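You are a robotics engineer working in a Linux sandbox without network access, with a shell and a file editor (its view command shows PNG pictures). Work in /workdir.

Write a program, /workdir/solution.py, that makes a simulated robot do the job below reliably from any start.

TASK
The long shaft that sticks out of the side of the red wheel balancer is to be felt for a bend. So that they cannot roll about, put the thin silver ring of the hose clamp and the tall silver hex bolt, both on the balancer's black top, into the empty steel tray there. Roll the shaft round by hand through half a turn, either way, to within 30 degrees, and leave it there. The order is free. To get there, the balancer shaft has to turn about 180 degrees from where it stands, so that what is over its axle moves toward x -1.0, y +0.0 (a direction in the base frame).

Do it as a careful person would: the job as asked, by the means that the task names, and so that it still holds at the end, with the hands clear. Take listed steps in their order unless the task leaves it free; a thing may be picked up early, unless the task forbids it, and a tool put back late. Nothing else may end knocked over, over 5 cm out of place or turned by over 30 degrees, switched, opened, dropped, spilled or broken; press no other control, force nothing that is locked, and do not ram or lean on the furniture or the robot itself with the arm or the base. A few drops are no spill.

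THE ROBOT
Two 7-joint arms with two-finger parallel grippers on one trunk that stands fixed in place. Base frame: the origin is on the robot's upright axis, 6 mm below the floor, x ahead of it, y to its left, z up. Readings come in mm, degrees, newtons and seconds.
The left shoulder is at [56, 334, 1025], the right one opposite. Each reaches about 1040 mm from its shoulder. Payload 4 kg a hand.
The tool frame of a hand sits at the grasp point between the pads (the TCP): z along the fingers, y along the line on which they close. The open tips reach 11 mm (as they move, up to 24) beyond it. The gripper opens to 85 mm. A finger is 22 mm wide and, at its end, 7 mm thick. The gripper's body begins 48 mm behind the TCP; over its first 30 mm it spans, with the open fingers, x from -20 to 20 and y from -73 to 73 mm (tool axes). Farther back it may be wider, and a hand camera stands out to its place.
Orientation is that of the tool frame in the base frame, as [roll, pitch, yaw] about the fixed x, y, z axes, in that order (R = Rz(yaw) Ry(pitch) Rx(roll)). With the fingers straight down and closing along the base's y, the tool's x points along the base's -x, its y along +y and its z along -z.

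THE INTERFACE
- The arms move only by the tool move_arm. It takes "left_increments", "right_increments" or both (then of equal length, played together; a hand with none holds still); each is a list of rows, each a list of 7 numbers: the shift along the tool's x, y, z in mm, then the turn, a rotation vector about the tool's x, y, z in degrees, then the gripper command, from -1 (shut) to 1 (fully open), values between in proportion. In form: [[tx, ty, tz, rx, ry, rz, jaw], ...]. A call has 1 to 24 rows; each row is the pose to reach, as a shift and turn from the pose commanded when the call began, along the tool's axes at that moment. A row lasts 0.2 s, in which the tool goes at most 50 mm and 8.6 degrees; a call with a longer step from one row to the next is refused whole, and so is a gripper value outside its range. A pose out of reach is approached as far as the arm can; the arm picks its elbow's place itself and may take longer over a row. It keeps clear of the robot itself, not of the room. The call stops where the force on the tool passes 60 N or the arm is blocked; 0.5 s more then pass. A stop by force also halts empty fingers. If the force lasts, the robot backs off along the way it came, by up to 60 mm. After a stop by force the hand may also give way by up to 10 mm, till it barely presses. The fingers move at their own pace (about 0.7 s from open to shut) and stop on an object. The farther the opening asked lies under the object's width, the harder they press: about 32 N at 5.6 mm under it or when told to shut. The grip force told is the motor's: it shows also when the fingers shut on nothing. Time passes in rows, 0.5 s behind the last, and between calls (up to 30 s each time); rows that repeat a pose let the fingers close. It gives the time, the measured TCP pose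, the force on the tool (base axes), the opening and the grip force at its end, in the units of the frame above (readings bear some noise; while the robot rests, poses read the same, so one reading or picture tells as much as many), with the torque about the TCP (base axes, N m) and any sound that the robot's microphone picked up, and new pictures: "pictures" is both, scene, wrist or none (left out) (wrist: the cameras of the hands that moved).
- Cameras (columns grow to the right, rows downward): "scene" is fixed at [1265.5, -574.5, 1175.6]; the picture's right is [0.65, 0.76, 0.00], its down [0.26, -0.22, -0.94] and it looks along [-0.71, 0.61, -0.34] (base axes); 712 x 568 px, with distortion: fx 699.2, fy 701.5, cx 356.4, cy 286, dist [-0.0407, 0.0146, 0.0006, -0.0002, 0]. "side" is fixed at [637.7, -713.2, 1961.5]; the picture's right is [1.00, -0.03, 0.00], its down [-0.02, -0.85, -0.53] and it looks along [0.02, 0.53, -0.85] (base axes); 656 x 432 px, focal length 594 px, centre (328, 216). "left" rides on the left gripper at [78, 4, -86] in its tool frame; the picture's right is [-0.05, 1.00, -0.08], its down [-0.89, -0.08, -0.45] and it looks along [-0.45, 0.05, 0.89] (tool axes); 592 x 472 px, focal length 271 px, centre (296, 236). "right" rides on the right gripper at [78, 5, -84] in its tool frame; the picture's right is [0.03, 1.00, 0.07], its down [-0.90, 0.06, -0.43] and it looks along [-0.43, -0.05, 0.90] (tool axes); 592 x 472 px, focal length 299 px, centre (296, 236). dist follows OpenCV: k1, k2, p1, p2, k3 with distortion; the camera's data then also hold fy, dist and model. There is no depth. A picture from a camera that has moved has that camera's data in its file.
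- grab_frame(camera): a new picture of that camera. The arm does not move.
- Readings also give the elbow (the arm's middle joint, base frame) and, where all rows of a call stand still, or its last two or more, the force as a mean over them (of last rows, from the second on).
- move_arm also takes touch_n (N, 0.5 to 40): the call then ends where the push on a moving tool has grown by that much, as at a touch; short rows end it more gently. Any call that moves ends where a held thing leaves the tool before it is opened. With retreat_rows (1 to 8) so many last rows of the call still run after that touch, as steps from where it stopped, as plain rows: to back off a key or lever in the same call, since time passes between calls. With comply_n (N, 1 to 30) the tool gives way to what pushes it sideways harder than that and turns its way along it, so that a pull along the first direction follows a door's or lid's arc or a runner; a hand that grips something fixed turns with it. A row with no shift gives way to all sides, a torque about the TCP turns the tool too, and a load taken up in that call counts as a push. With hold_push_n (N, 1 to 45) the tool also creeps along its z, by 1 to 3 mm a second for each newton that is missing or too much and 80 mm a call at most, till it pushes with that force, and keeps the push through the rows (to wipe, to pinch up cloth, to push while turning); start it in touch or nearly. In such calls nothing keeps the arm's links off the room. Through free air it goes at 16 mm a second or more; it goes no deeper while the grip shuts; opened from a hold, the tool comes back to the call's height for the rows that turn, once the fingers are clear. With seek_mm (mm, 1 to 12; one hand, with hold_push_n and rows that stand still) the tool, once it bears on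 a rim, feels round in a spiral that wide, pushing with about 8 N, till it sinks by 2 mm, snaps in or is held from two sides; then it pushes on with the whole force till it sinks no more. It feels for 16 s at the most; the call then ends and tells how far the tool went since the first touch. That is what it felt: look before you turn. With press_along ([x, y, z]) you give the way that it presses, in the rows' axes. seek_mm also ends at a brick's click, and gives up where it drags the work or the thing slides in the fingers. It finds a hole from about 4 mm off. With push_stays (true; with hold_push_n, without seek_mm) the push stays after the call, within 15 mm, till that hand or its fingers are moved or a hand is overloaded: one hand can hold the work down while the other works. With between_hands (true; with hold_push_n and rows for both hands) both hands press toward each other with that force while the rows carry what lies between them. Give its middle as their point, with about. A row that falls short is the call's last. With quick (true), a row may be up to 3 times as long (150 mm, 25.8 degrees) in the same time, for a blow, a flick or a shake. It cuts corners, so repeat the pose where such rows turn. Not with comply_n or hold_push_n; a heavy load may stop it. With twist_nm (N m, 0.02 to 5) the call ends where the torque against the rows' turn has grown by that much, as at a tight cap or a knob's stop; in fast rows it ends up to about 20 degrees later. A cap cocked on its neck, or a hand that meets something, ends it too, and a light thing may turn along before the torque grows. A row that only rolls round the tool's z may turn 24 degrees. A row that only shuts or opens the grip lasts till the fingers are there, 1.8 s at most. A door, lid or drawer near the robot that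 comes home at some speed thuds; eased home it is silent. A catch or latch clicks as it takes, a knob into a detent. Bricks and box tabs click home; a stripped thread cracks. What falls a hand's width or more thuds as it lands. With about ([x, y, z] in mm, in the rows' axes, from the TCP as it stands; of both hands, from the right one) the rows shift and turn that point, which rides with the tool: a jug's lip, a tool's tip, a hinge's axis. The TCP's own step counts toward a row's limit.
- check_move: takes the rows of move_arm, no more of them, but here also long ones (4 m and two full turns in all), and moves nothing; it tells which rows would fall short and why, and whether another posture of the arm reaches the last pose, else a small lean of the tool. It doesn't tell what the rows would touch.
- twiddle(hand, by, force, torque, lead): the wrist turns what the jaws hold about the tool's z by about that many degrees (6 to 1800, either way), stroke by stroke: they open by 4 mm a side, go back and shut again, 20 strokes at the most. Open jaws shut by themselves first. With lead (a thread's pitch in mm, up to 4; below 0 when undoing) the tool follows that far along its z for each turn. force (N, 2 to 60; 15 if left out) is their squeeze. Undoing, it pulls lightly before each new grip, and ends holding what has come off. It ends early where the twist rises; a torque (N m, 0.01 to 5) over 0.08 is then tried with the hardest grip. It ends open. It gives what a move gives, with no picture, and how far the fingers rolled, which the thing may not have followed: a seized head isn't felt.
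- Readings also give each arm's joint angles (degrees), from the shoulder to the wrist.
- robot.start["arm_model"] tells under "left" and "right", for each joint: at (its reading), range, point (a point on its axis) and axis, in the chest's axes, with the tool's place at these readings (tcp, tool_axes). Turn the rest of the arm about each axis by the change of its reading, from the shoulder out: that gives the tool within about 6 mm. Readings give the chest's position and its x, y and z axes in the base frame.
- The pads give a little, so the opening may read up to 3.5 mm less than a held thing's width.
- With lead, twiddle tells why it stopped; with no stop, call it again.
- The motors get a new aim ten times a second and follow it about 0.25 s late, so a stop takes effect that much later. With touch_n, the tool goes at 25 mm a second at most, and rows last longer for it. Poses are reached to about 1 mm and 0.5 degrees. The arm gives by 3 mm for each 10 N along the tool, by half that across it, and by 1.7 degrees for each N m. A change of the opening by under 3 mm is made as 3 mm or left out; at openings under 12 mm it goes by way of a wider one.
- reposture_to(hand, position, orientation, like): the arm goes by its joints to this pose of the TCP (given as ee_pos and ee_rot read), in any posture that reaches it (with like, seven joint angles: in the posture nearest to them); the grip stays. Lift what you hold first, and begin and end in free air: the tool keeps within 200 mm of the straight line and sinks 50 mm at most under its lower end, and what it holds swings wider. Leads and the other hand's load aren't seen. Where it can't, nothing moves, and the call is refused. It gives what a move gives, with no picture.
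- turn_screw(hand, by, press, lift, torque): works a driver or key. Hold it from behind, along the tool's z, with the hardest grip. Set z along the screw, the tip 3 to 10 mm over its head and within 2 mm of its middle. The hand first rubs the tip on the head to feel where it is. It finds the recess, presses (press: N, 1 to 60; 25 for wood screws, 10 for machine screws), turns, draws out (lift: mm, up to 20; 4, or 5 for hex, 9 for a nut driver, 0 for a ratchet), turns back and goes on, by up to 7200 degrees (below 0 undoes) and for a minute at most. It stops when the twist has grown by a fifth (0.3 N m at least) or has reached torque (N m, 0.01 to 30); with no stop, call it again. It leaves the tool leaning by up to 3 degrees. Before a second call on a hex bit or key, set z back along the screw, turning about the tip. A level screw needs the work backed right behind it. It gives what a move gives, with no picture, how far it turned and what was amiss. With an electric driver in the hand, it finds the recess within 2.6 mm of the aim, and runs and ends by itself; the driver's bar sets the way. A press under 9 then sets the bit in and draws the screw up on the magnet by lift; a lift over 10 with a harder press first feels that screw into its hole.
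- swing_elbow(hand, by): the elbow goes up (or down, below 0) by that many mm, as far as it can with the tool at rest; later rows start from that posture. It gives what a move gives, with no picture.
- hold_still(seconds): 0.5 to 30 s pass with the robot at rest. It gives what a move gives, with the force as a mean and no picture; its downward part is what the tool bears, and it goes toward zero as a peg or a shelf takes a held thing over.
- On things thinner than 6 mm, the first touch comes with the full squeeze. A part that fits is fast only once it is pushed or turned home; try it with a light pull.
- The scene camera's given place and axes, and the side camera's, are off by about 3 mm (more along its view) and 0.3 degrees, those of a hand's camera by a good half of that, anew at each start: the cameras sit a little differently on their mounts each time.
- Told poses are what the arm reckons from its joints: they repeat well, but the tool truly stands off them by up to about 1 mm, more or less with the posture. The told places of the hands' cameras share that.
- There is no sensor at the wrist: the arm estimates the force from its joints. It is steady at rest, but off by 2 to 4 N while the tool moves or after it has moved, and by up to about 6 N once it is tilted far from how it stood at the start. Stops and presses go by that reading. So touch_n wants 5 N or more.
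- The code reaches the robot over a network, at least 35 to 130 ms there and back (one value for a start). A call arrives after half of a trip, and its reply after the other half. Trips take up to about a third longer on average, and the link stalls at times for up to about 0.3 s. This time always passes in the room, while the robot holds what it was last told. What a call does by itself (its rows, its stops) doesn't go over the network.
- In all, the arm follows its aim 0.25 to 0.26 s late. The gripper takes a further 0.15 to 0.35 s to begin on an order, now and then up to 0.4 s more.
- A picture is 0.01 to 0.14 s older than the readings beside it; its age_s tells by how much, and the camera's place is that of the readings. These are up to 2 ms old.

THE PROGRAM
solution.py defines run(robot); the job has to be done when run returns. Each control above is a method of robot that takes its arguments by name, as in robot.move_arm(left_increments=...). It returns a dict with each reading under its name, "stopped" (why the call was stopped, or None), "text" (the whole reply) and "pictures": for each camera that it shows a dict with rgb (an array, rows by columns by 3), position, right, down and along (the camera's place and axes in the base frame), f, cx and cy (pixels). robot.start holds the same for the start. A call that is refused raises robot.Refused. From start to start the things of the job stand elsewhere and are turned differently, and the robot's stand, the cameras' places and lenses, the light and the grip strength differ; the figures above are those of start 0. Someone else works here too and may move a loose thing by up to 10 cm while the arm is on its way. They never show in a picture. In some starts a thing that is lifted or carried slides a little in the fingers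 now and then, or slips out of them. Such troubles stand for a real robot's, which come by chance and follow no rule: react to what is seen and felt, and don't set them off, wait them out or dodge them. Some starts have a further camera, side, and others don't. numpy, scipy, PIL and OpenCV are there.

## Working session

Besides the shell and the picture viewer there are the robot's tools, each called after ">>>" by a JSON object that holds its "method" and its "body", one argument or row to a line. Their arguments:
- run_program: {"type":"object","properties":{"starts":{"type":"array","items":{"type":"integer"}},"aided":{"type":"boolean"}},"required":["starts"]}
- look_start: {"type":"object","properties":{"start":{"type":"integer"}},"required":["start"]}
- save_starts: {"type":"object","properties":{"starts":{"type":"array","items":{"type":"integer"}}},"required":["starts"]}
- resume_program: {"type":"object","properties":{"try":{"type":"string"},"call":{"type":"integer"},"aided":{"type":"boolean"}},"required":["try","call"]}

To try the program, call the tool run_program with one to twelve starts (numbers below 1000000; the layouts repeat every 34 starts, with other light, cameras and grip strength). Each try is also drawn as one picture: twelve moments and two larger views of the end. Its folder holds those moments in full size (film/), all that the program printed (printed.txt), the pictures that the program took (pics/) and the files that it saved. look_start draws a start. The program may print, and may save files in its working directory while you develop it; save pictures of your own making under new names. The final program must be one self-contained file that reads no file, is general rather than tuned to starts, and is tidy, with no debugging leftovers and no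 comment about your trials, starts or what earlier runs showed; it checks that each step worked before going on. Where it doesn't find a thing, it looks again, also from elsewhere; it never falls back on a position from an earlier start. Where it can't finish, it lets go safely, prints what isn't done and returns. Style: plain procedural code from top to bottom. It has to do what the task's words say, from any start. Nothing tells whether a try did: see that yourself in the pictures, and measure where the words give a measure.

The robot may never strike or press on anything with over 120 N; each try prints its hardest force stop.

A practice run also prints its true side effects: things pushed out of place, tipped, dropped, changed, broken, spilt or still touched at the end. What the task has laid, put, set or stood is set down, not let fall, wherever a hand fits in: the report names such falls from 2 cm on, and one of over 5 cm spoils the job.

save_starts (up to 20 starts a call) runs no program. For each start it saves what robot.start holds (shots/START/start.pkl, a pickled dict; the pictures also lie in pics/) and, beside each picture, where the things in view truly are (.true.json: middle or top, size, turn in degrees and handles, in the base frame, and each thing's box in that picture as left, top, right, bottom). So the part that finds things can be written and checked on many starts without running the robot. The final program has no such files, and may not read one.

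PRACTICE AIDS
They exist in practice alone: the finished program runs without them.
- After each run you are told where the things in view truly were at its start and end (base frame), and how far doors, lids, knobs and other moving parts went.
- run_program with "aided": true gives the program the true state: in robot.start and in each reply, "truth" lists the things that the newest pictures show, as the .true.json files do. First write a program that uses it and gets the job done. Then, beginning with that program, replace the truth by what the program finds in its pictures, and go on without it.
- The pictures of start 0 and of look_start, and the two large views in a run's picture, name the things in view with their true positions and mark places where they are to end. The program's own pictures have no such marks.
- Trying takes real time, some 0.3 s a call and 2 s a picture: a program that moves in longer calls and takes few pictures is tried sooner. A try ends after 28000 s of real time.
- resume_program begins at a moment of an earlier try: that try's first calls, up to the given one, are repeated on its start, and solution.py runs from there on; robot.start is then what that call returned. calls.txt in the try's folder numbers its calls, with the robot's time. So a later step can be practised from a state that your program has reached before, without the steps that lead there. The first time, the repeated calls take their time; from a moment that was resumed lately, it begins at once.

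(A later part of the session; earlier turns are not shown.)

```bash
cd /workdir && cat src/c_look.py src/d0_edges.py src/d1_balancer.py
```

```text
# ---------------------------------------------------------------- taking pictures

def look(job, camera):
    return make_view(job, camera, job.robot.grab_frame(camera=camera)["pictures"][camera])


def look_at(job, hand, target, eye):
    """Picture the target from as near to this eye point as reach and room allow."""
    bearing = heading_of(eye - shoulder(job, hand))
    options = []
    for swing, tilt in product(range(-90, 91, 15), range(-32, 71, 6)):
        axes = tool_axes(bearing + swing, tilt)
        for shift in range(-275, 126, 25):
            shifted = eye + shift * level(bearing)
            askew = angle_between(target - shifted, axes @ BEST_SIGHT)
            if askew < 21:
                pose = shifted - axes @ CAMERA_ON_HAND, axes
                options.append((awkwardness(job, hand, *pose) + abs(shift) / 15 + abs(swing) / 10 + askew / 3, pose))
    body, solids = hand_points(job.opening[hand]), obstacles(job)
    for cost, pose in sorted(options, key=lambda option: option[0]):
        if cost < np.inf and clearance(swept(body, [pose]), solids) > 25:
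            take_turn(job, hand)
            travel(job, hand, *pose)
            raise_elbow(job, hand)
            return [look(job, hand)]
    return []


def survey(job, targets, height=300):
    """Picture these parts of the top from above."""
    hand = nearest_hand(job, vectors(100, 480, 0))
    return [view for x, y in targets for view in look_at(job, hand, vectors(x, y, 0), vectors(x, y, height))]


def look_closely(job, hand, place):
    """Picture a place from three sides."""
    axes = turn("z", heading_of(place - shoulder(job, hand)))
    return [view for eye in ((-20, 70, 220), (-70, 0, 220), (-20, -70, 220))
            for view in look_at(job, hand, place, place + axes @ eye)]


# ---------------------------------------------------------------- reading pictures

def project(view, points):
    """Pixels of the points; those behind the camera or far off its view come out as -1000."""
    local = (points - view.eye) @ view.axes
    x, y = np.moveaxis(local[..., :2] / np.maximum(local[..., 2:], 1e-3), -1, 0)
    k1, k2, p1, p2, k3 = view.distortion
    r2 = np.minimum(x * x + y * y, 9.0)
    gain = 1 + r2 * (k1 + r2 * (k2 + r2 * k3))
    bent = np.stack([x * gain + 2 * p1 * x * y + p2 * (r2 + 2 * x * x),
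                     y * gain + 2 * p2 * x * y + p1 * (r2 + 2 * y * y)], axis=-1)
    return np.where((r2 < view.widest)[..., None], bent * view.focal + view.centre, -1000.0)


def sample(image, pixels):
    """The image's values at the pixels; 0 outside it."""
    flat = pixels.reshape(-1, 2).astype(np.float32)
    padded = np.pad(flat, ((0, 512 - len(flat) % 512), (0, 0))).reshape(-1, 512, 2)
    values = cv2.remap(image, padded, None, cv2.INTER_LINEAR)
    return values.reshape(-1, *image.shape[2:])[:len(flat)].reshape(pixels.shape[:-1] + image.shape[2:])


def blur(image, sigma):
    return cv2.GaussianBlur(image, (0, 0), sigma)


def edge_field(shade):
    """Each pixel's edge direction as a doubled angle; its length nears 1 for any clear edge."""
    gx, gy = (cv2.Scharr(shade, cv2.CV_32F, *order) / 32 for order in ((1, 0), (0, 1)))
    power = gx * gx + gy * gy
    grain = max(12 * np.median(power), 0.02 ** 2)
    return np.dstack([gy * gy - gx * gx, -2 * gx * gy]) / (power + grain)[..., None]


def texture(shade):
    """The fine marks in a picture, brought to an even contrast."""
    marks = shade - blur(shade, 3)
    return marks / np.sqrt(blur(marks * marks, 6) + 1e-4)


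def bare_view(picture, origin, axes):
    """A picture with its camera's data in the given frame."""
    rgb, distortion = np.asarray(picture["rgb"], np.float32), picture.get("dist")
    shade = np.log(blur(rgb.mean(axis=2), 0.7) + 25)
    backdrop = np.log(cv2.medianBlur(rgb.mean(axis=2).astype(np.uint8), 61) + np.float32(25))
    return SimpleNamespace(
        eye=(picture["position"] - origin) @ axes,
        axes=axes.T @ np.column_stack([picture["right"], picture["down"], picture["along"]]),
        focal=np.array([picture["f"], picture.get("fy", picture["f"])]),
        centre=np.array([picture["cx"], picture["cy"]]) - 0.5,
        distortion=np.zeros(5) if distortion is None else distortion,
        widest=(0.6 * np.hypot(*shade.shape) / picture["f"]) ** 2,
        rgb=rgb, shade=shade, bright=blur(shade - backdrop, 1.5), edges=edge_field(shade), blurred={},
        clear=np.ones_like(shade))


def make_view(job, camera, picture):
    """A picture in the job's frame, with the hands masked out."""
    view = bare_view(picture, job.origin, job.axes)
    view.eye += view.axes @ job.camera_error.get(camera, np.zeros(3))
    for hand in HANDS:
        place, tool = tool_pose(job, hand)
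        for box in hand_boxes(grip_width(job, hand))[:-4 if hand == camera else None]:
            local = (place + corners_of(box) @ tool.T - view.eye) @ view.axes
            if local[:, 2].max() > 20:
                pixels = local[:, :2] / np.maximum(local[:, 2:], 5) * view.focal + view.centre
                cv2.fillConvexPoly(view.clear, cv2.convexHull(pixels.astype(np.int32)), 0)
    view.clear = cv2.erode(view.clear, np.ones((13, 13), np.uint8))
    return view


def entry(eye, rays, box):
    """At how many times its length each ray from the eye enters the box; infinite if it misses."""
    first, second = (box[0::2] - eye) / (rays + 1e-9), (box[1::2] - eye) / (rays + 1e-9)
    enter, leave = np.minimum(first, second).max(axis=-1), np.maximum(first, second).min(axis=-1)
    return np.where((enter < leave) & (leave > 0), enter, np.inf)


def past_housing(view, points):
    return entry(view.eye, points - view.eye, (*LID[:4], 0, LID[4])) > 0.95


def visible(view, points):
    return sample(view.clear, project(view, points)) * past_housing(view, points)


def edge_match(view, points, tangents, sigma):
    """How well the picture's edges run along the tangents at the points, and how visible those are."""
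    if sigma not in view.blurred:
        view.blurred[sigma] = np.dstack([blur(view.edges, sigma) * view.clear[..., None], view.clear])
    pixels = project(view, points)
    dx, dy = np.moveaxis(project(view, points + tangents) - pixels, -1, 0)
    a, b, seen = np.moveaxis(sample(view.blurred[sigma], pixels), -1, 0) * past_housing(view, points)
    return (a * (dx * dx - dy * dy) + b * 2 * dx * dy) / (dx * dx + dy * dy + 1e-9), seen


def outline_score(views, outline, sigma, least_views=1.0):
    """How well outlines follow the edges in the pictures that show them, from -1 to 1.

    The outline is a function of the eye that gives rows of points and their tangents.
    """
    matches = np.array([edge_match(view, *outline(view.eye), sigma) for view in views])
    match, seen = matches.sum(axis=(0, -1))
    return match / np.maximum(seen, least_views * matches.shape[-1])


def turned(points, yaws):
    """The points turned about the upright axis by each of the yaws."""
    return points[..., :1] * level(yaws)[:, None] + points[..., 1:2] * level(yaws + 90)[:, None] + points * UP


def posed(edges, poses):
    """The outlines of a body with these edges, at each of the poses (x, y, z, yaw)."""
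    points, tangents = (turned(part, poses[:, 3]) for part in edges)
    return lambda eye: (poses[:, None, :3] + points, tangents)


def joined(parts):
    return [np.concatenate(column, axis=-2) for column in zip(*parts)]


def polygon_edges(corners, count):
    """Points and tangents along the sides of one polygon, or of several."""
    sides = np.roll(corners, -1, axis=-2) - corners
    points = corners[..., None, :] + (np.arange(count)[:, None] + 0.5) / count * sides[..., None, :]
    tangents = np.repeat(unit(sides), count, axis=-2)
    return points.reshape(tangents.shape), tangents


def rectangle_edges(x0, x1, y0, y1, z, count):
    return polygon_edges(np.stack([vectors(x, y, z) for x, y in ((x0, y0), (x1, y0), (x1, y1), (x0, y1))], -2), count)


def circle_edges(radius, z, count):
    angles = np.arange(count) * 360 / count
    return np.multiply.outer(radius, level(angles)) + np.multiply.outer(z, [UP]), level(angles + 90)


def rod_outline(starts, ends, radius, count):
    """The outlines of round rods: their two sides, as seen from the eye."""
    axles = np.linspace(starts, ends, count, axis=1)

    def outline(eye):
        sides = radius * unit(np.cross(eye - starts, ends - starts))[:, None]
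        return np.hstack([axles + sides, axles - sides]), unit(ends - starts)[:, None]
    return outline


# ---------------------------------------------------------------- searching

def grid(*ranges):
    return np.stack(np.meshgrid(*ranges, indexing="ij"), axis=-1).reshape(-1, len(ranges)).astype(float)


def best_rows(score, rows, count):
    """The rows of figures that a score rates highest. A score rates many rows at once."""
    scores = np.concatenate([score(part) for part in np.array_split(rows, len(rows) // 400 + 1)])
    return rows[np.argsort(-scores)[:count]]


def distinct(rows, gap, count):
    """The first rows that lie at least this gap apart."""
    kept = []
    while len(rows) and len(kept) < count:
        kept.append(rows[0])
        rows = rows[np.linalg.norm(rows - rows[0], axis=1) > gap]
    return kept


def climb(score, start, steps, halvings=3):
    """Improve a row of figures by ever smaller steps. Returns its score and the row."""
    best = np.array(start, float)
    offsets = np.array(list(product(*((0, -step, step) if step else (0,) for step in steps))), float)
    for _ in range(40):
        scores = score(best + offsets)
        best = best + offsets[scores.argmax()]
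        if scores.argmax() == 0:
            offsets, halvings = offsets / 2, halvings - 1
            if halvings < 0:
                break
    return scores.max(), best


def refine(score, rows, steps):
    """The best that a climb from any of these rows reaches."""
    return best_of(climb(score, row, steps, 1) for row in rows)


def best_of(options):
    return max(options, key=lambda option: option[0])


# ---------------------------------------------------------------- finding the balancer

def camera_error(job, hand):
    """How far the hand's camera sits off its told place, judged by where it sees the open pads."""
    view = bare_view(job.robot.grab_frame(camera=hand)["pictures"][hand], *tool_pose(job, hand))
    edges = joined([polygon_edges(face * (1, side, 1), 8) for face in OPEN_PAD_FACES for side in (-1, 1)])
    shifts = np.arange(-7, 8)
    rough = best_rows(pose_score([view], edges, 2), grid(shifts, shifts, 1.5 * shifts, [0]), 1)[0]
    score, pose = climb(pose_score([view], edges, 1), rough, (0.5, 0.5, 0.5, 0), 2)
    return -pose[:3] @ view.axes if score > 0.35 else np.zeros(3)


def red_score(view, spacing):
    """A score for the balancer's poses: is the picture red where its body shows, and not elsewhere on it?"""
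    red, green, _ = np.moveaxis(blur(view.rgb, 1.5), -1, 0)
    redness = blur(np.clip(((red - green) / (red + green + 15) - 0.35) / 0.2, 0, 1), spacing / 3)
    pixels = grid(*(np.arange(spacing / 2, size, spacing) for size in redness.shape[::-1]))
    rays = vectors(*((pixels - view.centre) / view.focal).T, 1) @ view.axes.T
    is_red, clear = (sample(image, project(view, view.eye + 500 * rays)) for image in (redness, view.clear))

    def score(poses):
        eyes, local_rays = turned((view.eye - poses[:, :3])[:, None], -poses[:, 3]), turned(rays, -poses[:, 3])
        body = entry(eyes, local_rays, BODY)
        black = np.min([entry(eyes, local_rays, box) for box in BLACK_PARTS], axis=0)
        return (clear * ((body < black) * (2 * is_red - 1) - (black < body) * is_red)).mean(axis=1)
    return score


def flange_edges():
    points, tangents = (part @ turn("x", 90) for part in circle_edges(FLANGE_RADIUS, 0, 24))
    return points + SHAFT_Z * UP, tangents


def balancer_edges(count):
    """The clear edges of the balancer: its rim, the housing's lid and the flange."""
    rim = [rectangle_edges(*np.add(RIM_INSIDE[:4], (-out, out, -out, out)), z, count) for out, z in RIM_PROFILE]
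    return joined(rim + [rectangle_edges(*LID[:4], LID[5], 3 * count), flange_edges()])


def pose_score(views, edges, sigma):
    """A score for the poses (x, y, z, yaw) of a body with these edges."""
    return lambda poses: outline_score(views, posed(edges, poses), sigma)


def search_balancer(views):
    """The score and the pose of the balancer in the base frame: first by its red body, then by its edges."""
    rough, fine = ([red_score(view, spacing) for view in views] for spacing in (36, 18))
    edges = balancer_edges(10)

    def both(sigma):
        return lambda rows: pose_score(views, edges, sigma)(rows) + sum(score(rows) for score in fine)

    poses = grid(np.arange(0, 1001, 60), np.arange(-1100, 601, 60), [TOP_HEIGHT], np.arange(-72, 73, 12))
    poses = best_rows(lambda rows: sum(score(rows) for score in rough), poses, 300)
    offsets = grid(np.arange(-22.5, 30, 15), np.arange(-22.5, 30, 15), [0], np.arange(-4.8, 6, 2.4))
    poses = best_rows(pose_score(views, balancer_edges(4), 6), (poses[:, None] + offsets).reshape(-1, 4), 600)
    fits = [climb(pose_score(views, edges, 3), pose, (6, 6, 4, 0.8), 2)[1] for pose in best_rows(both(6), poses, 8)]
    return climb(pose_score(views, edges, 1.5), best_rows(both(3), np.array(fits), 1)[0], (2, 2, 2, 0.25), 2)


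def top_height(views):
    """The height at which the pictures agree on the marks in the top's paint."""
    points = grid(np.arange(*RIM_INSIDE[0:2], 2), np.arange(*RIM_INSIDE[2:4], 2), [0])
    textures = [texture(view.shade) * view.clear for view in views]

    def agreement(z):
        marks = np.array([sample(image, project(view, points + z * UP)) for view, image in zip(views, textures)])
        return (marks.sum(axis=0) ** 2).sum() - (marks ** 2).sum()
    return max(range(-20, 21), key=agreement)


def fit_balancer(views):
    """The score and the small pose change that make the balancer's edges fit close pictures best."""
    edges, z = balancer_edges(12), top_height(views)
    yaw = climb(pose_score(views, edges, 5), (0, 0, z, 0), (4, 4, 0, 0.5))[1][3]
    middle = vectors(0, 490, 0)
    shifts = np.arange(-20, 21, 2)
    poses = grid(shifts, shifts, [z], [yaw]) + [*(middle - turn("z", yaw) @ middle), 0]
    return refine(pose_score(views, edges, 1), best_rows(pose_score(views, edges, 1.5), poses, 5), (1, 1, 0, 0.12))


def shift_frame(job, pose, views):
    """Move the job's frame to this pose, and the views with it."""
    axes = turn("z", pose[3])
    job.origin, job.axes = job.origin + job.axes @ pose[:3], job.axes @ axes
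    for view in views:
        view.eye, view.axes = (view.eye - pose[:3]) @ axes, axes.T @ view.axes


def find_balancer(job):
    """Set the job's frame on the balancer, first from afar, then from above. Returns the pictures from above."""
    for hand in HANDS:
        park(job, hand)
        set_opening(job, hand, FULL_OPENING)
        job.camera_error[hand] = camera_error(job, hand)
    for heading, tilt in ((0, 10), (0, 35), (-35, 25), (35, 25)):
        job.origin, job.axes = np.zeros(3), np.eye(3)
        for hand in HANDS:
            park(job, hand, heading, tilt)
        score, pose = search_balancer([look(job, camera) for camera in (*HANDS, "scene")])
        log('# search', score, pose)
        if score > 0.22:
            shift_frame(job, pose, [])
            views = survey(job, SURVEY_TARGETS)
            score, pose = fit_balancer(views)
            log('# fit', score, pose)
            if score > 0.33:
                shift_frame(job, pose, views)
                return views
    raise Trouble("the balancer is not seen")
```

```bash
cd /workdir && cat src/d2_things.py
```

```text
# ---------------------------------------------------------------- finding the things

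def over_tray(tray, places):
    x, y, _ = np.abs((places - tray.place) @ turn("z", tray.yaw)).T
    return (x < tray.length / 2) & (y < tray.width / 2)


def in_tray(tray, thing):
    return bool(tray and thing and over_tray(tray, thing.place))


def resting_places(tray, near, spacing, *more):
    """Rows (x, y, z, more figures) on the top and on the tray's floor: everywhere, or just near a place."""
    x0, x1, y0, y1 = RIM_INSIDE[:4]
    rows = grid(np.arange(x0 + 8, x1 - 6, spacing), np.arange(y0 + 8, y1 - 6, spacing), [0], *more)
    rows = rows[(rows[:, 0] < HOUSING[0] - 6) | (rows[:, 1] < HOUSING[2] - 6)]
    if tray:
        rows[:, 2] = TRAY_FLOOR * over_tray(tray, rows[:, :3])
    return rows if near is None else rows[np.linalg.norm(rows[:, :3] - near, axis=1) < 120]


def tray_score(views, sigma):
    """A score for trays (x, y, height, yaw, length, width), by their upper rim."""
    def score(rows):
        x, y = rows[:, 4] / 2, rows[:, 5] / 2
        odd_size = np.abs(rows[:, [2, 4, 5]] / (TRAY_HEIGHT, TRAY_LENGTH, TRAY_WIDTH) - 1).max(axis=1) > 0.13
        return outline_score(views, posed(rectangle_edges(-x, x, -y, y, 0, 7), rows), sigma) - odd_size
    return score


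def find_tray(views):
    rows = resting_places(None, None, 12, range(0, 180, 6), [TRAY_LENGTH], [TRAY_WIDTH])
    rows[:, 2] = TRAY_HEIGHT
    fits = []
    for row in distinct(best_rows(tray_score(views, 8), rows, 300), 20, 4):
        row = climb(tray_score(views, 3), row, (4, 4, 0, 1.5, 8, 8), 1)[1]
        for side in range(4):
            outward = np.array([*level(row[3] + 90 * side) / 2, 0, 1 - side % 2, side % 2])
            row = best_rows(tray_score(views, 1), row + np.outer(np.arange(-30, 31), outward), 1)[0]
        fits.append(row)
    score, (x, y, height, yaw, length, width) = refine(tray_score(views, 1), fits, (1, 1, 1, 0.4, 2, 2))
    log('# tray', score, x, y, height, yaw, length, width)
    if score < 0.6:
        return None
    return SimpleNamespace(name="tray", place=vectors(x, y, 0), yaw=yaw, length=length, width=width, height=height)


def ring_score(views, sigma):
    """A score for rings (x, y, z, radius), by their upper edge."""
    def score(rows):
        outline = posed(circle_edges(rows[:, 3] - 1, RING_HEIGHT - 1, 20), rows * (1, 1, 1, 0))
        return outline_score(views, outline, sigma) - (np.abs(rows[:, 3] / RING_RADIUS - 1) > 0.2)
    return score


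def find_ring(job, views, near):
    rows = best_rows(ring_score(views, 2), resting_places(job.tray, near, 4, [RING_RADIUS]), 300)
    score, (x, y, z, radius) = refine(ring_score(views, 1), distinct(rows, 12, 8), (1, 1, 1, 0.5))
    log('# ring', score, x, y, z, radius)
    if score < 0.47:
        return None
    screw = rectangle_edges(radius + 1, radius + 7, -9, 9, RING_HEIGHT - 3, 5)
    yaw = best_rows(pose_score(views, screw, 1), grid([x], [y], [z], range(0, 360, 3)), 1)[0, 3]
    return SimpleNamespace(name=RING, place=vectors(x, y, 0), yaw=yaw, upright=False, radius=radius)


def arc_outline(feet, axles, station, radius, spans):
    """The outlines of a circle round each bolt's axle, as far as it shows.

    That is by the first span to either side where the bolt points toward the eye, else by the second.
    """
    def outline(eye):
        side = unit(np.cross(axles, eye - feet))[:, None]
        front = np.cross(side, axles[:, None])
        span = np.where(((eye - feet) * axles).sum(axis=1) > station, *spans)
        angles = np.radians(np.linspace(-span, span, 8, axis=1))[..., None]
        return ((feet + station * axles)[:, None] + radius * (np.cos(angles) * front + np.sin(angles) * side),
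                np.cos(angles) * side - np.sin(angles) * front)
    return outline


def bolt_outlines(rows, upright):
    """The outlines of the sides, the head's two faces, the tip and the thread of bolts (x, y, z, yaw)."""
    axles = np.zeros((len(rows), 3)) + UP if upright else level(rows[:, 3]) - 0.08 * UP
    feet = rows[:, :3] if upright else rows[:, :3] + 8 * UP - BOLT_LENGTH / 2 * axles
    return [rod_outline(feet + 16 * axles, feet + 52 * axles, BOLT_RADIUS - 0.5, 4),
            arc_outline(feet, axles, 0.5, HEAD_RADIUS, (60, 155)),
            arc_outline(feet, axles, HEAD_HEIGHT - 0.5, HEAD_RADIUS, (110, 70)),
            arc_outline(feet, axles, BOLT_LENGTH, BOLT_RADIUS - 0.7, (155, 60)),
            *(arc_outline(feet, axles, station, BOLT_RADIUS, (15, 15)) for station in (30, 39, 48))]


def bolt_score(views, sigma, upright, parts=slice(4)):
    """A score for bolts that stand on their heads, or that lie. It is high only if all these parts show."""
    def score(rows):
        scores = [outline_score(views, outline, sigma, min(1.5, len(views)))
                  for outline in bolt_outlines(rows, upright)[parts]]
        return np.sqrt(np.maximum(scores, 0)).mean(axis=0) ** 2
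    return score


def fallen_score(job, views, sigma, parts=slice(4)):
    """A score for lying bolts. Wheel weights look much the same, so what lay there from the first counts only if threaded."""
    def score(rows):
        now, before = (bolt_score(some, sigma, False, parts)(rows) for some in (views, job.first_views))
        thread = bolt_score(views, sigma, False, slice(4, None))(rows)
        return now - np.maximum(before - thread, 0)
    return score


def find_bolt(job, views, near):
    rows = best_rows(bolt_score(views, 2, True), resting_places(job.tray, near, 4, [0]), 300)
    score, row = refine(bolt_score(views, 1, True), distinct(rows, 12, 8), (1, 1, 0, 0))
    log('# standing', score, row)
    bolt = SimpleNamespace(name=BOLT, place=row[:3] * (1, 1, 0), yaw=0.0, upright=True) if score > 0.28 else None
    if score < 0.37:
        rows = resting_places(job.tray, near, 6, range(0, 360, 20))
        if job.things.get(RING):
            rows = rows[np.linalg.norm(rows[:, :3] - job.things[RING].place, axis=1) > 30]
        rows = best_rows(bolt_score(views, 2, False, slice(1)), rows, len(rows) // 8)
        rows = best_rows(fallen_score(job, views, 2), rows, 300)
        score, row = refine(fallen_score(job, views, 1), distinct(rows, 15, 8), (1, 1, 0, 3))
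        log('# lying', score, row)
        if score > 0.3:
            bolt = SimpleNamespace(name=BOLT, place=row[:3] * (1, 1, 0), yaw=row[3], upright=False)
    return bolt


def find_thing(job, views, name, near=None):
    return (find_ring if name == RING else find_bolt)(job, views, near)


def has_moved(view, thing):
    """Whether the picture shows the place of a thing, or of the tray, without it."""
    poses = grid(*[np.arange(-3, 4)] * 2, [0], [0]) + [*thing.place, thing.yaw]
    if thing.name == RING:
        outlines = [posed(circle_edges(thing.radius - 1, RING_HEIGHT - 1, 20), poses)]
    elif thing.name == BOLT:
        outlines = bolt_outlines(poses, thing.upright)[:4]
    else:
        x, y = thing.length / 2, thing.width / 2
        outlines = [posed(rectangle_edges(-x, x, -y, y, thing.height, 20), poses)]
    shown = np.mean([visible(view, outline(view.eye)[0]).mean() for outline in outlines])
    score = np.mean([outline_score([view], outline, 1.5, 0.2) for outline in outlines], axis=0).max()
    log('# moved?', thing.name, shown, score)
    return shown > 0.25 and score < (0.2 if thing.name == BOLT else 0.35)


def clutter(views, points, thing):
    """A cost for points near the top that come onto something bright, other than the thing itself."""
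    points = points * (1, 1, 0) + 6 * UP
    own = solid(thing_box(thing), thing.place, thing.yaw)
    brightness = np.array([np.where(visible(view, points) > 0.5, sample(view.bright, project(view, points)), np.inf)
                           for view in views]).min(axis=0)
    brightest = brightness[np.isfinite(brightness) & (distances(points, own) > 3)].max(initial=0)
    return 25 * np.clip(brightest - 0.25, 0, 0.4)


# ---------------------------------------------------------------- finding the shaft

def find_shaft(views):
    """The shaft as a solid, moved by the little that makes it fit close pictures."""
    def score(poses):
        sides = rod_outline(*(poses[:, :3] + (0, y, SHAFT_Z) for y in (-45, SHAFT[2] + 12)), SHAFT_RADIUS, 16)
        return (2 * outline_score(views, sides, 1.5) + pose_score(views, flange_edges(), 1.5)(poses)) / 3

    shifts = np.arange(-8, 9)
    fit, pose = refine(score, best_rows(score, grid(shifts, [-3, 0, 3], shifts, [0]), 1), (0.5, 1, 0.5, 0))
    log('# shaft', fit, pose)
    return solid(SHAFT, pose[:3]) if fit > 0.25 else None


def flange_marks(view, middle):
    """The marks on the flange's face, unrolled: a row for each radius, a column for each half degree."""
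    radii, angles = np.meshgrid(np.arange(50, 82), np.radians(np.arange(0, 360, 0.5)), indexing="ij")
    outward = vectors(-np.sin(angles), 0, np.cos(angles))
    pixels = project(view, middle + radii[..., None] * outward)
    past_shaft = outward @ unit((view.eye - middle) * (1, 0, 1)) > -0.92
    return texture(sample(view.shade, pixels)) * sample(view.clear, pixels) * past_shaft


def measure_roll(shaft, first_views, views):
    """By how much the marks on the flange have turned between the pictures; None if no angle matches clearly."""
    irregular = (np.arange(361) + 3) % FLANGE_RIBS > 6
    middles = shaft.place + grid(np.arange(-2, 3, 0.5), np.arange(-5, 4, 0.7), [SHAFT_Z])
    fits = [(0, 0)]
    for first, view, middle in product(first_views, views, middles):
        before, now = (np.fft.rfft(flange_marks(each, middle)) for each in (first, view))
        match = np.fft.irfft((now * before.conj()).sum(axis=0) * irregular)
        fits.append((match.max() / (match.std() + 1e-9), match.argmax() / 2))
    distinctness, angle = best_of(fits)
    log('# roll', distinctness, angle)
    return angle if distinctness > 6.5 else None
```

```bash
cd /workdir && cat src/e_handle.py
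```

```text
# ---------------------------------------------------------------- putting things away

def low_grip(point, heading, tilt, width, opening, cost):
    """A grip on a flat thing: the pads' lowest corners end level with the point, just behind it."""
    axes = tool_axes(heading, tilt)
    corner = point - np.interp(tilt, (0, 15, 30, 55), (11, 9, 6, 2)) * level(heading)
    return SimpleNamespace(place=corner - axes @ (-11, 0, tip_reach(width)), axes=axes, heading=heading,
                           tilt=tilt, width=width, opening=opening, way_out=UP, low=True, cost=cost)


def possible_grips(thing, bearing):
    grips = []
    tilts = range(0, 66, 5)
    if thing.name == RING:
        screw = vectors(thing.radius + 8, np.linspace(-11, 11, 12), 0) @ turn("z", thing.yaw).T
        for heading in bearing + np.arange(-95, 96, 5):
            beside = screw[np.abs(screw @ level(heading)) < 17] @ level(heading + 90)
            near, far = beside.min(initial=-thing.radius), beside.max(initial=thing.radius)
            middle = thing.place + (near + far) / 2 * level(heading + 90)
            toward_screw = abs(level(thing.yaw) @ level(heading + 90))
            on_screw = min(far - near - 2 * thing.radius, 4) / 4
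            grips += [low_grip(middle, heading, tilt, far - near, round(far - near) + 16,
                               3 * toward_screw + on_screw * (4 + tilt / 3)) for tilt in tilts]
    elif thing.upright:
        for heading, tilt, (height, opening, cost) in product(bearing + np.arange(-90, 91, 10), tilts,
                                                              ((34, 40, 0), (43, 40, 3), (43, 26, 8))):
            axes = tool_axes(heading, tilt)
            pads = thing.place + height * UP
            grips.append(SimpleNamespace(place=pads - 8 * axes[:, 2], axes=axes, heading=heading, tilt=tilt,
                                         width=2 * BOLT_RADIUS, opening=opening, way_out=-axes[:, 2],
                                         low=False, cost=cost))
    else:
        for quarter, askew, tilt in product(range(4), (-12, 0, 12), tilts):
            heading = thing.yaw + 90 * quarter + askew
            width, opening, cost = (BOLT_LENGTH, 78, 6) if quarter % 2 else (2 * BOLT_RADIUS, 34, 0)
            if abs(wrap(heading - bearing)) < 105:
                grips.append(low_grip(thing.place, heading, tilt, width, opening, cost + abs(askew) / 3))
    return grips


def choose_grip(job, hand, thing, grips, views):
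    """The grip in easy reach that leaves the most room round the hand, here and in the tray, or None."""
    bearing = heading_of(thing.place - shoulder(job, hand))
    solids = obstacles(job, thing)
    bodies = {opening: hand_points(opening) for opening in {grip.opening for grip in grips}}
    for grip in grips:
        swing = abs(wrap(grip.heading - bearing))
        grip.cost += (max(awkwardness(job, hand, grip.place + lift * UP, grip.axes) for lift in (0, 70))
                      + abs(grip.tilt - 5) / 10 + swing / 40 + swing * grip.tilt / 500
                      + 6 * sum(abs(wrap(grip.heading - heading)) < 25 for heading in job.tried[thing.name]))
    best, best_merit = None, -np.inf
    for grip in sorted(grips, key=lambda grip: grip.cost):
        if 12 - grip.cost <= best_merit:
            break
        body = swept(bodies[grip.opening], [(grip.place, grip.axes)])
        room = min(clearance(body + shift, solids) for shift in (0, 25 * grip.way_out, 50 * grip.way_out, 70 * UP))
        if room > 3:
            grip.merit = min(room, 12) - grip.cost - clutter(views, body[body[:, 2] < 18], thing)
            if grip.merit > best_merit and (grip.opening == 0 or plan_setting_down(job, hand, thing, grip)):
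                best, best_merit = grip, grip.merit
    return best


def slide_clear(job, hand, thing, views):
    """Draw a thing out of a tight place with the tips of the shut fingers. Tells whether there was a way."""
    solids = obstacles(job, thing)
    top = thing.place + (BOLT_LENGTH if thing.upright else RING_HEIGHT) * UP
    bearing = heading_of(top - shoulder(job, hand))
    presses = [low_grip(top + 7 * (thing.name == RING) * level(heading), heading, tilt, 0, 0, 0)
               for heading, tilt in product(bearing + np.arange(-90, 91, 10), range(10, 66, 10))]
    press = choose_grip(job, hand, thing, presses, views)
    if not press:
        return False
    if thing.name == RING:
        edge = top + circle_edges(thing.radius, 0, 36)[0]
    else:
        edge = top + rectangle_edges(*thing_box(thing)[:4], 0, 9)[0] @ turn("z", thing.yaw).T
    options = []
    for shift in 35 * level(np.arange(0, 360, 15)):
        way = [(press.place + share * shift, press.axes) for share in np.linspace(0, 1, 18)]
        if clearance(swept(hand_points(0), way[::4]), solids) > 3 and clearance(edge + shift / 3, solids) > 0:
            options.append((min(clearance(edge + shift, solids), 50) - 2 * clutter(views, edge + shift, thing)
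                            - 2 * awkwardness(job, hand, *way[-1]) - shift @ level(bearing) / 10, way))
    if not options or best_of(options)[0] < 0:
        return False
    set_opening(job, hand, 0)
    travel(job, hand, press.place + 70 * UP, press.axes)
    if lower_to_touch(job, hand, 58, step=5) or not lower_to_touch(job, hand, 20):
        raise Trouble(f"the fingers did not come down on the {thing.name}")
    sunk = tool_pose(job, hand)[0] - press.place - 0.5 * UP
    follow(job, hand, [(place + sunk, axes) for place, axes in best_of(options)[1]], touch_n=20)
    rise(job, hand, 110)
    set_opening(job, hand, FULL_OPENING)
    return True


def plan_setting_down(job, hand, thing, grip):
    """A roomy spot on the tray's floor and the tool pose that stands the gripped thing on it, or None."""
    tray, solids = job.tray, obstacles(job, thing)
    body = hand_points(grip.opening)
    options = []
    for along, across, swing in product((-0.22, -0.11, 0, 0.11, 0.22), (-0.12, 0, 0.12), range(-60, 61, 20)):
        spot = tray.place + turn("z", tray.yaw) @ (along * tray.length, across * tray.width, TRAY_FLOOR)
        axes = tool_axes(heading_of(spot - shoulder(job, hand)) + swing, grip.tilt)
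        place = spot + axes @ grip.axes.T @ (grip.place - thing.place)
        cost = max(awkwardness(job, hand, place + lift * UP, axes) for lift in (0, 70))
        room = min(clearance(swept(body, [(place, axes)]), solids), clearance(spot, solids) - 30)
        if cost < np.inf and room > 3:
            merit = min(room, 22) - cost / 2 - abs(swing) / 20 + 20 * abs(along)
            options.append((merit - np.linalg.norm(spot - thing.place) / 200, spot, place, axes))
    return max(options, key=lambda option: option[0])[1:] if options else None


def holds(job, hand):
    """Whether something keeps the fingers from closing as far as they were asked to."""
    return grip_width(job, hand) > job.opening[hand] + 5


def check_hold(job, hand, thing):
    if not holds(job, hand):
        raise Trouble(f"the {thing.name} is not in the fingers")


def pick_up(job, hand, thing, grip):
    set_opening(job, hand, grip.opening)
    travel(job, hand, grip.place + 60 * grip.way_out, grip.axes)
    if has_moved(look(job, hand), thing):
        raise Trouble(f"the {thing.name} is no longer where it was")
    job.tried[thing.name].append(grip.heading)
    if grip.low:
        growth = (tip_reach(grip.width) - tip_reach(grip.opening)) * -grip.axes[2, 2]
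        if (lower_to_touch(job, hand, 44, step=5) or not lower_to_touch(job, hand, 26 + growth)
                or tool_pose(job, hand)[0][2] > grip.place[2] - growth + 6):
            raise Trouble(f"the fingers did not come down beside the {thing.name}")
        felt = tool_pose(job, hand)[0][2] + growth - grip.place[2]
        thing.place[2] += felt
        grip.place[2] += felt + 0.3
        move(job, hand, grip.place + 2 * UP, grip.axes, step=5)
        move(job, hand, grip.place, grip.axes, step=5)
    elif follow(job, hand, between(tool_pose(job, hand), (grip.place, grip.axes), eased(12)), touch_n=8):
        raise Trouble(f"the fingers did not come down beside the {thing.name}")
    set_opening(job, hand, 0)
    check_hold(job, hand, thing)
    job.tried[thing.name].clear()
    outside = thing.place + surface_points(thing_box(thing), 8) @ turn("z", thing.yaw).T
    thing.in_hand = (outside - grip.place) @ grip.axes


def carry_to_tray(job, hand, thing, grip):
    """Carry the held thing just over the tray's wall and lower it to the floor. Returns its spot."""
    spot, place, axes = plan_setting_down(job, hand, thing, grip)
    height = CARRY_HEIGHT[thing.name]
    move(job, hand, grip.place + height * UP, grip.axes, step=15)
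    check_hold(job, hand, thing)
    travel(job, hand, place + (height - TRAY_FLOOR) * UP, axes, load=thing)
    check_hold(job, hand, thing)
    if has_moved(look(job, hand), job.tray):
        raise Trouble("the tray is no longer where it was")
    if lower_to_touch(job, hand, height - 28, step=4) or not lower_to_touch(job, hand, 42):
        raise Trouble(f"the {thing.name} did not come down on the tray's floor")
    return spot


def put_back(job, hand, thing, grip):
    """Lower the held thing to where it was taken from or, failing that, to what is under it."""
    with suppress(Trouble):
        height = grip.place[2] + CARRY_HEIGHT[thing.name] + 15
        rise(job, hand, height)
        travel(job, hand, vectors(*grip.place[:2], height), grip.axes, load=thing)
    lower_to_touch(job, hand, tool_pose(job, hand)[0][2], step=2)


def put_away(job, name):
    hand = nearest_hand(job, job.things[name].place)
    for last in (False, False, True):
        expected = job.things[name].place
        views = look_closely(job, hand, expected)
        thing = find_thing(job, views, name, near=expected)
        if not thing:
            raise Trouble(f"the {name} is no longer where it was")
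        job.things[name] = thing
        if in_tray(job.tray, thing):
            return
        if np.linalg.norm(thing.place - expected) > 45 and not last:
            continue
        grip = choose_grip(job, hand, thing, possible_grips(thing, heading_of(expected - shoulder(job, hand))), views)
        if last or (grip and (grip.merit > 1 or thing.upright)) or not slide_clear(job, hand, thing, views):
            break
    if not grip:
        raise Trouble(f"there is no room to grip the {name}")
    log('# grip', name, grip.place, float(grip.heading), grip.tilt, grip.opening, float(grip.cost), float(grip.merit))
    pick_up(job, hand, thing, grip)
    try:
        thing.place = carry_to_tray(job, hand, thing, grip)
    except Trouble:
        if holds(job, hand):
            put_back(job, hand, thing, grip)
        raise
    finally:
        set_opening(job, hand, grip.opening)
    rise(job, hand, 105)
    set_opening(job, hand, FULL_OPENING)
    job.things[name] = find_thing(job, look_closely(job, hand, thing.place), name, near=thing.place)
    if not in_tray(job.tray, job.things[name]):
        raise Trouble(f"the {name} is not seen in the tray")


def take_stock(job, views):
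    """Find the tray and both things in these pictures. Returns the names of those that are not in the tray."""
    job.tray = find_tray(views)
    if not job.tray:
        raise Trouble("the tray is not seen")
    for name in (RING, BOLT):
        known = job.things.get(name)
        thing = in_tray(job.tray, known) and find_thing(job, views, name, near=known.place)
        job.things[name] = thing if in_tray(job.tray, thing) else find_thing(job, views, name)
    return [name for name, thing in job.things.items() if not in_tray(job.tray, thing)]


def put_things_away(job, views=None):
    """Go on until both things are seen in the tray, looking from other places at each attempt.

    Returns the names of those that are not.
    """
    loose, failures = [RING, BOLT], []
    for attempt in range(8):
        try:
            loose = take_stock(job, views or survey(job, SURVEY_TARGETS + 35 * level(130 * attempt)[:2]))
            for name in sorted(loose, key=failures.count):
                if job.things[name]:
                    failures.append(name)
                    put_away(job, name)
                    loose.remove(failures.pop())
        except Trouble as trouble:
            print(f"Looking again, since {trouble}.")
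            for hand in HANDS:
                withdraw(job, hand)
        if not loose:
            break
        views = None
    return loose
```

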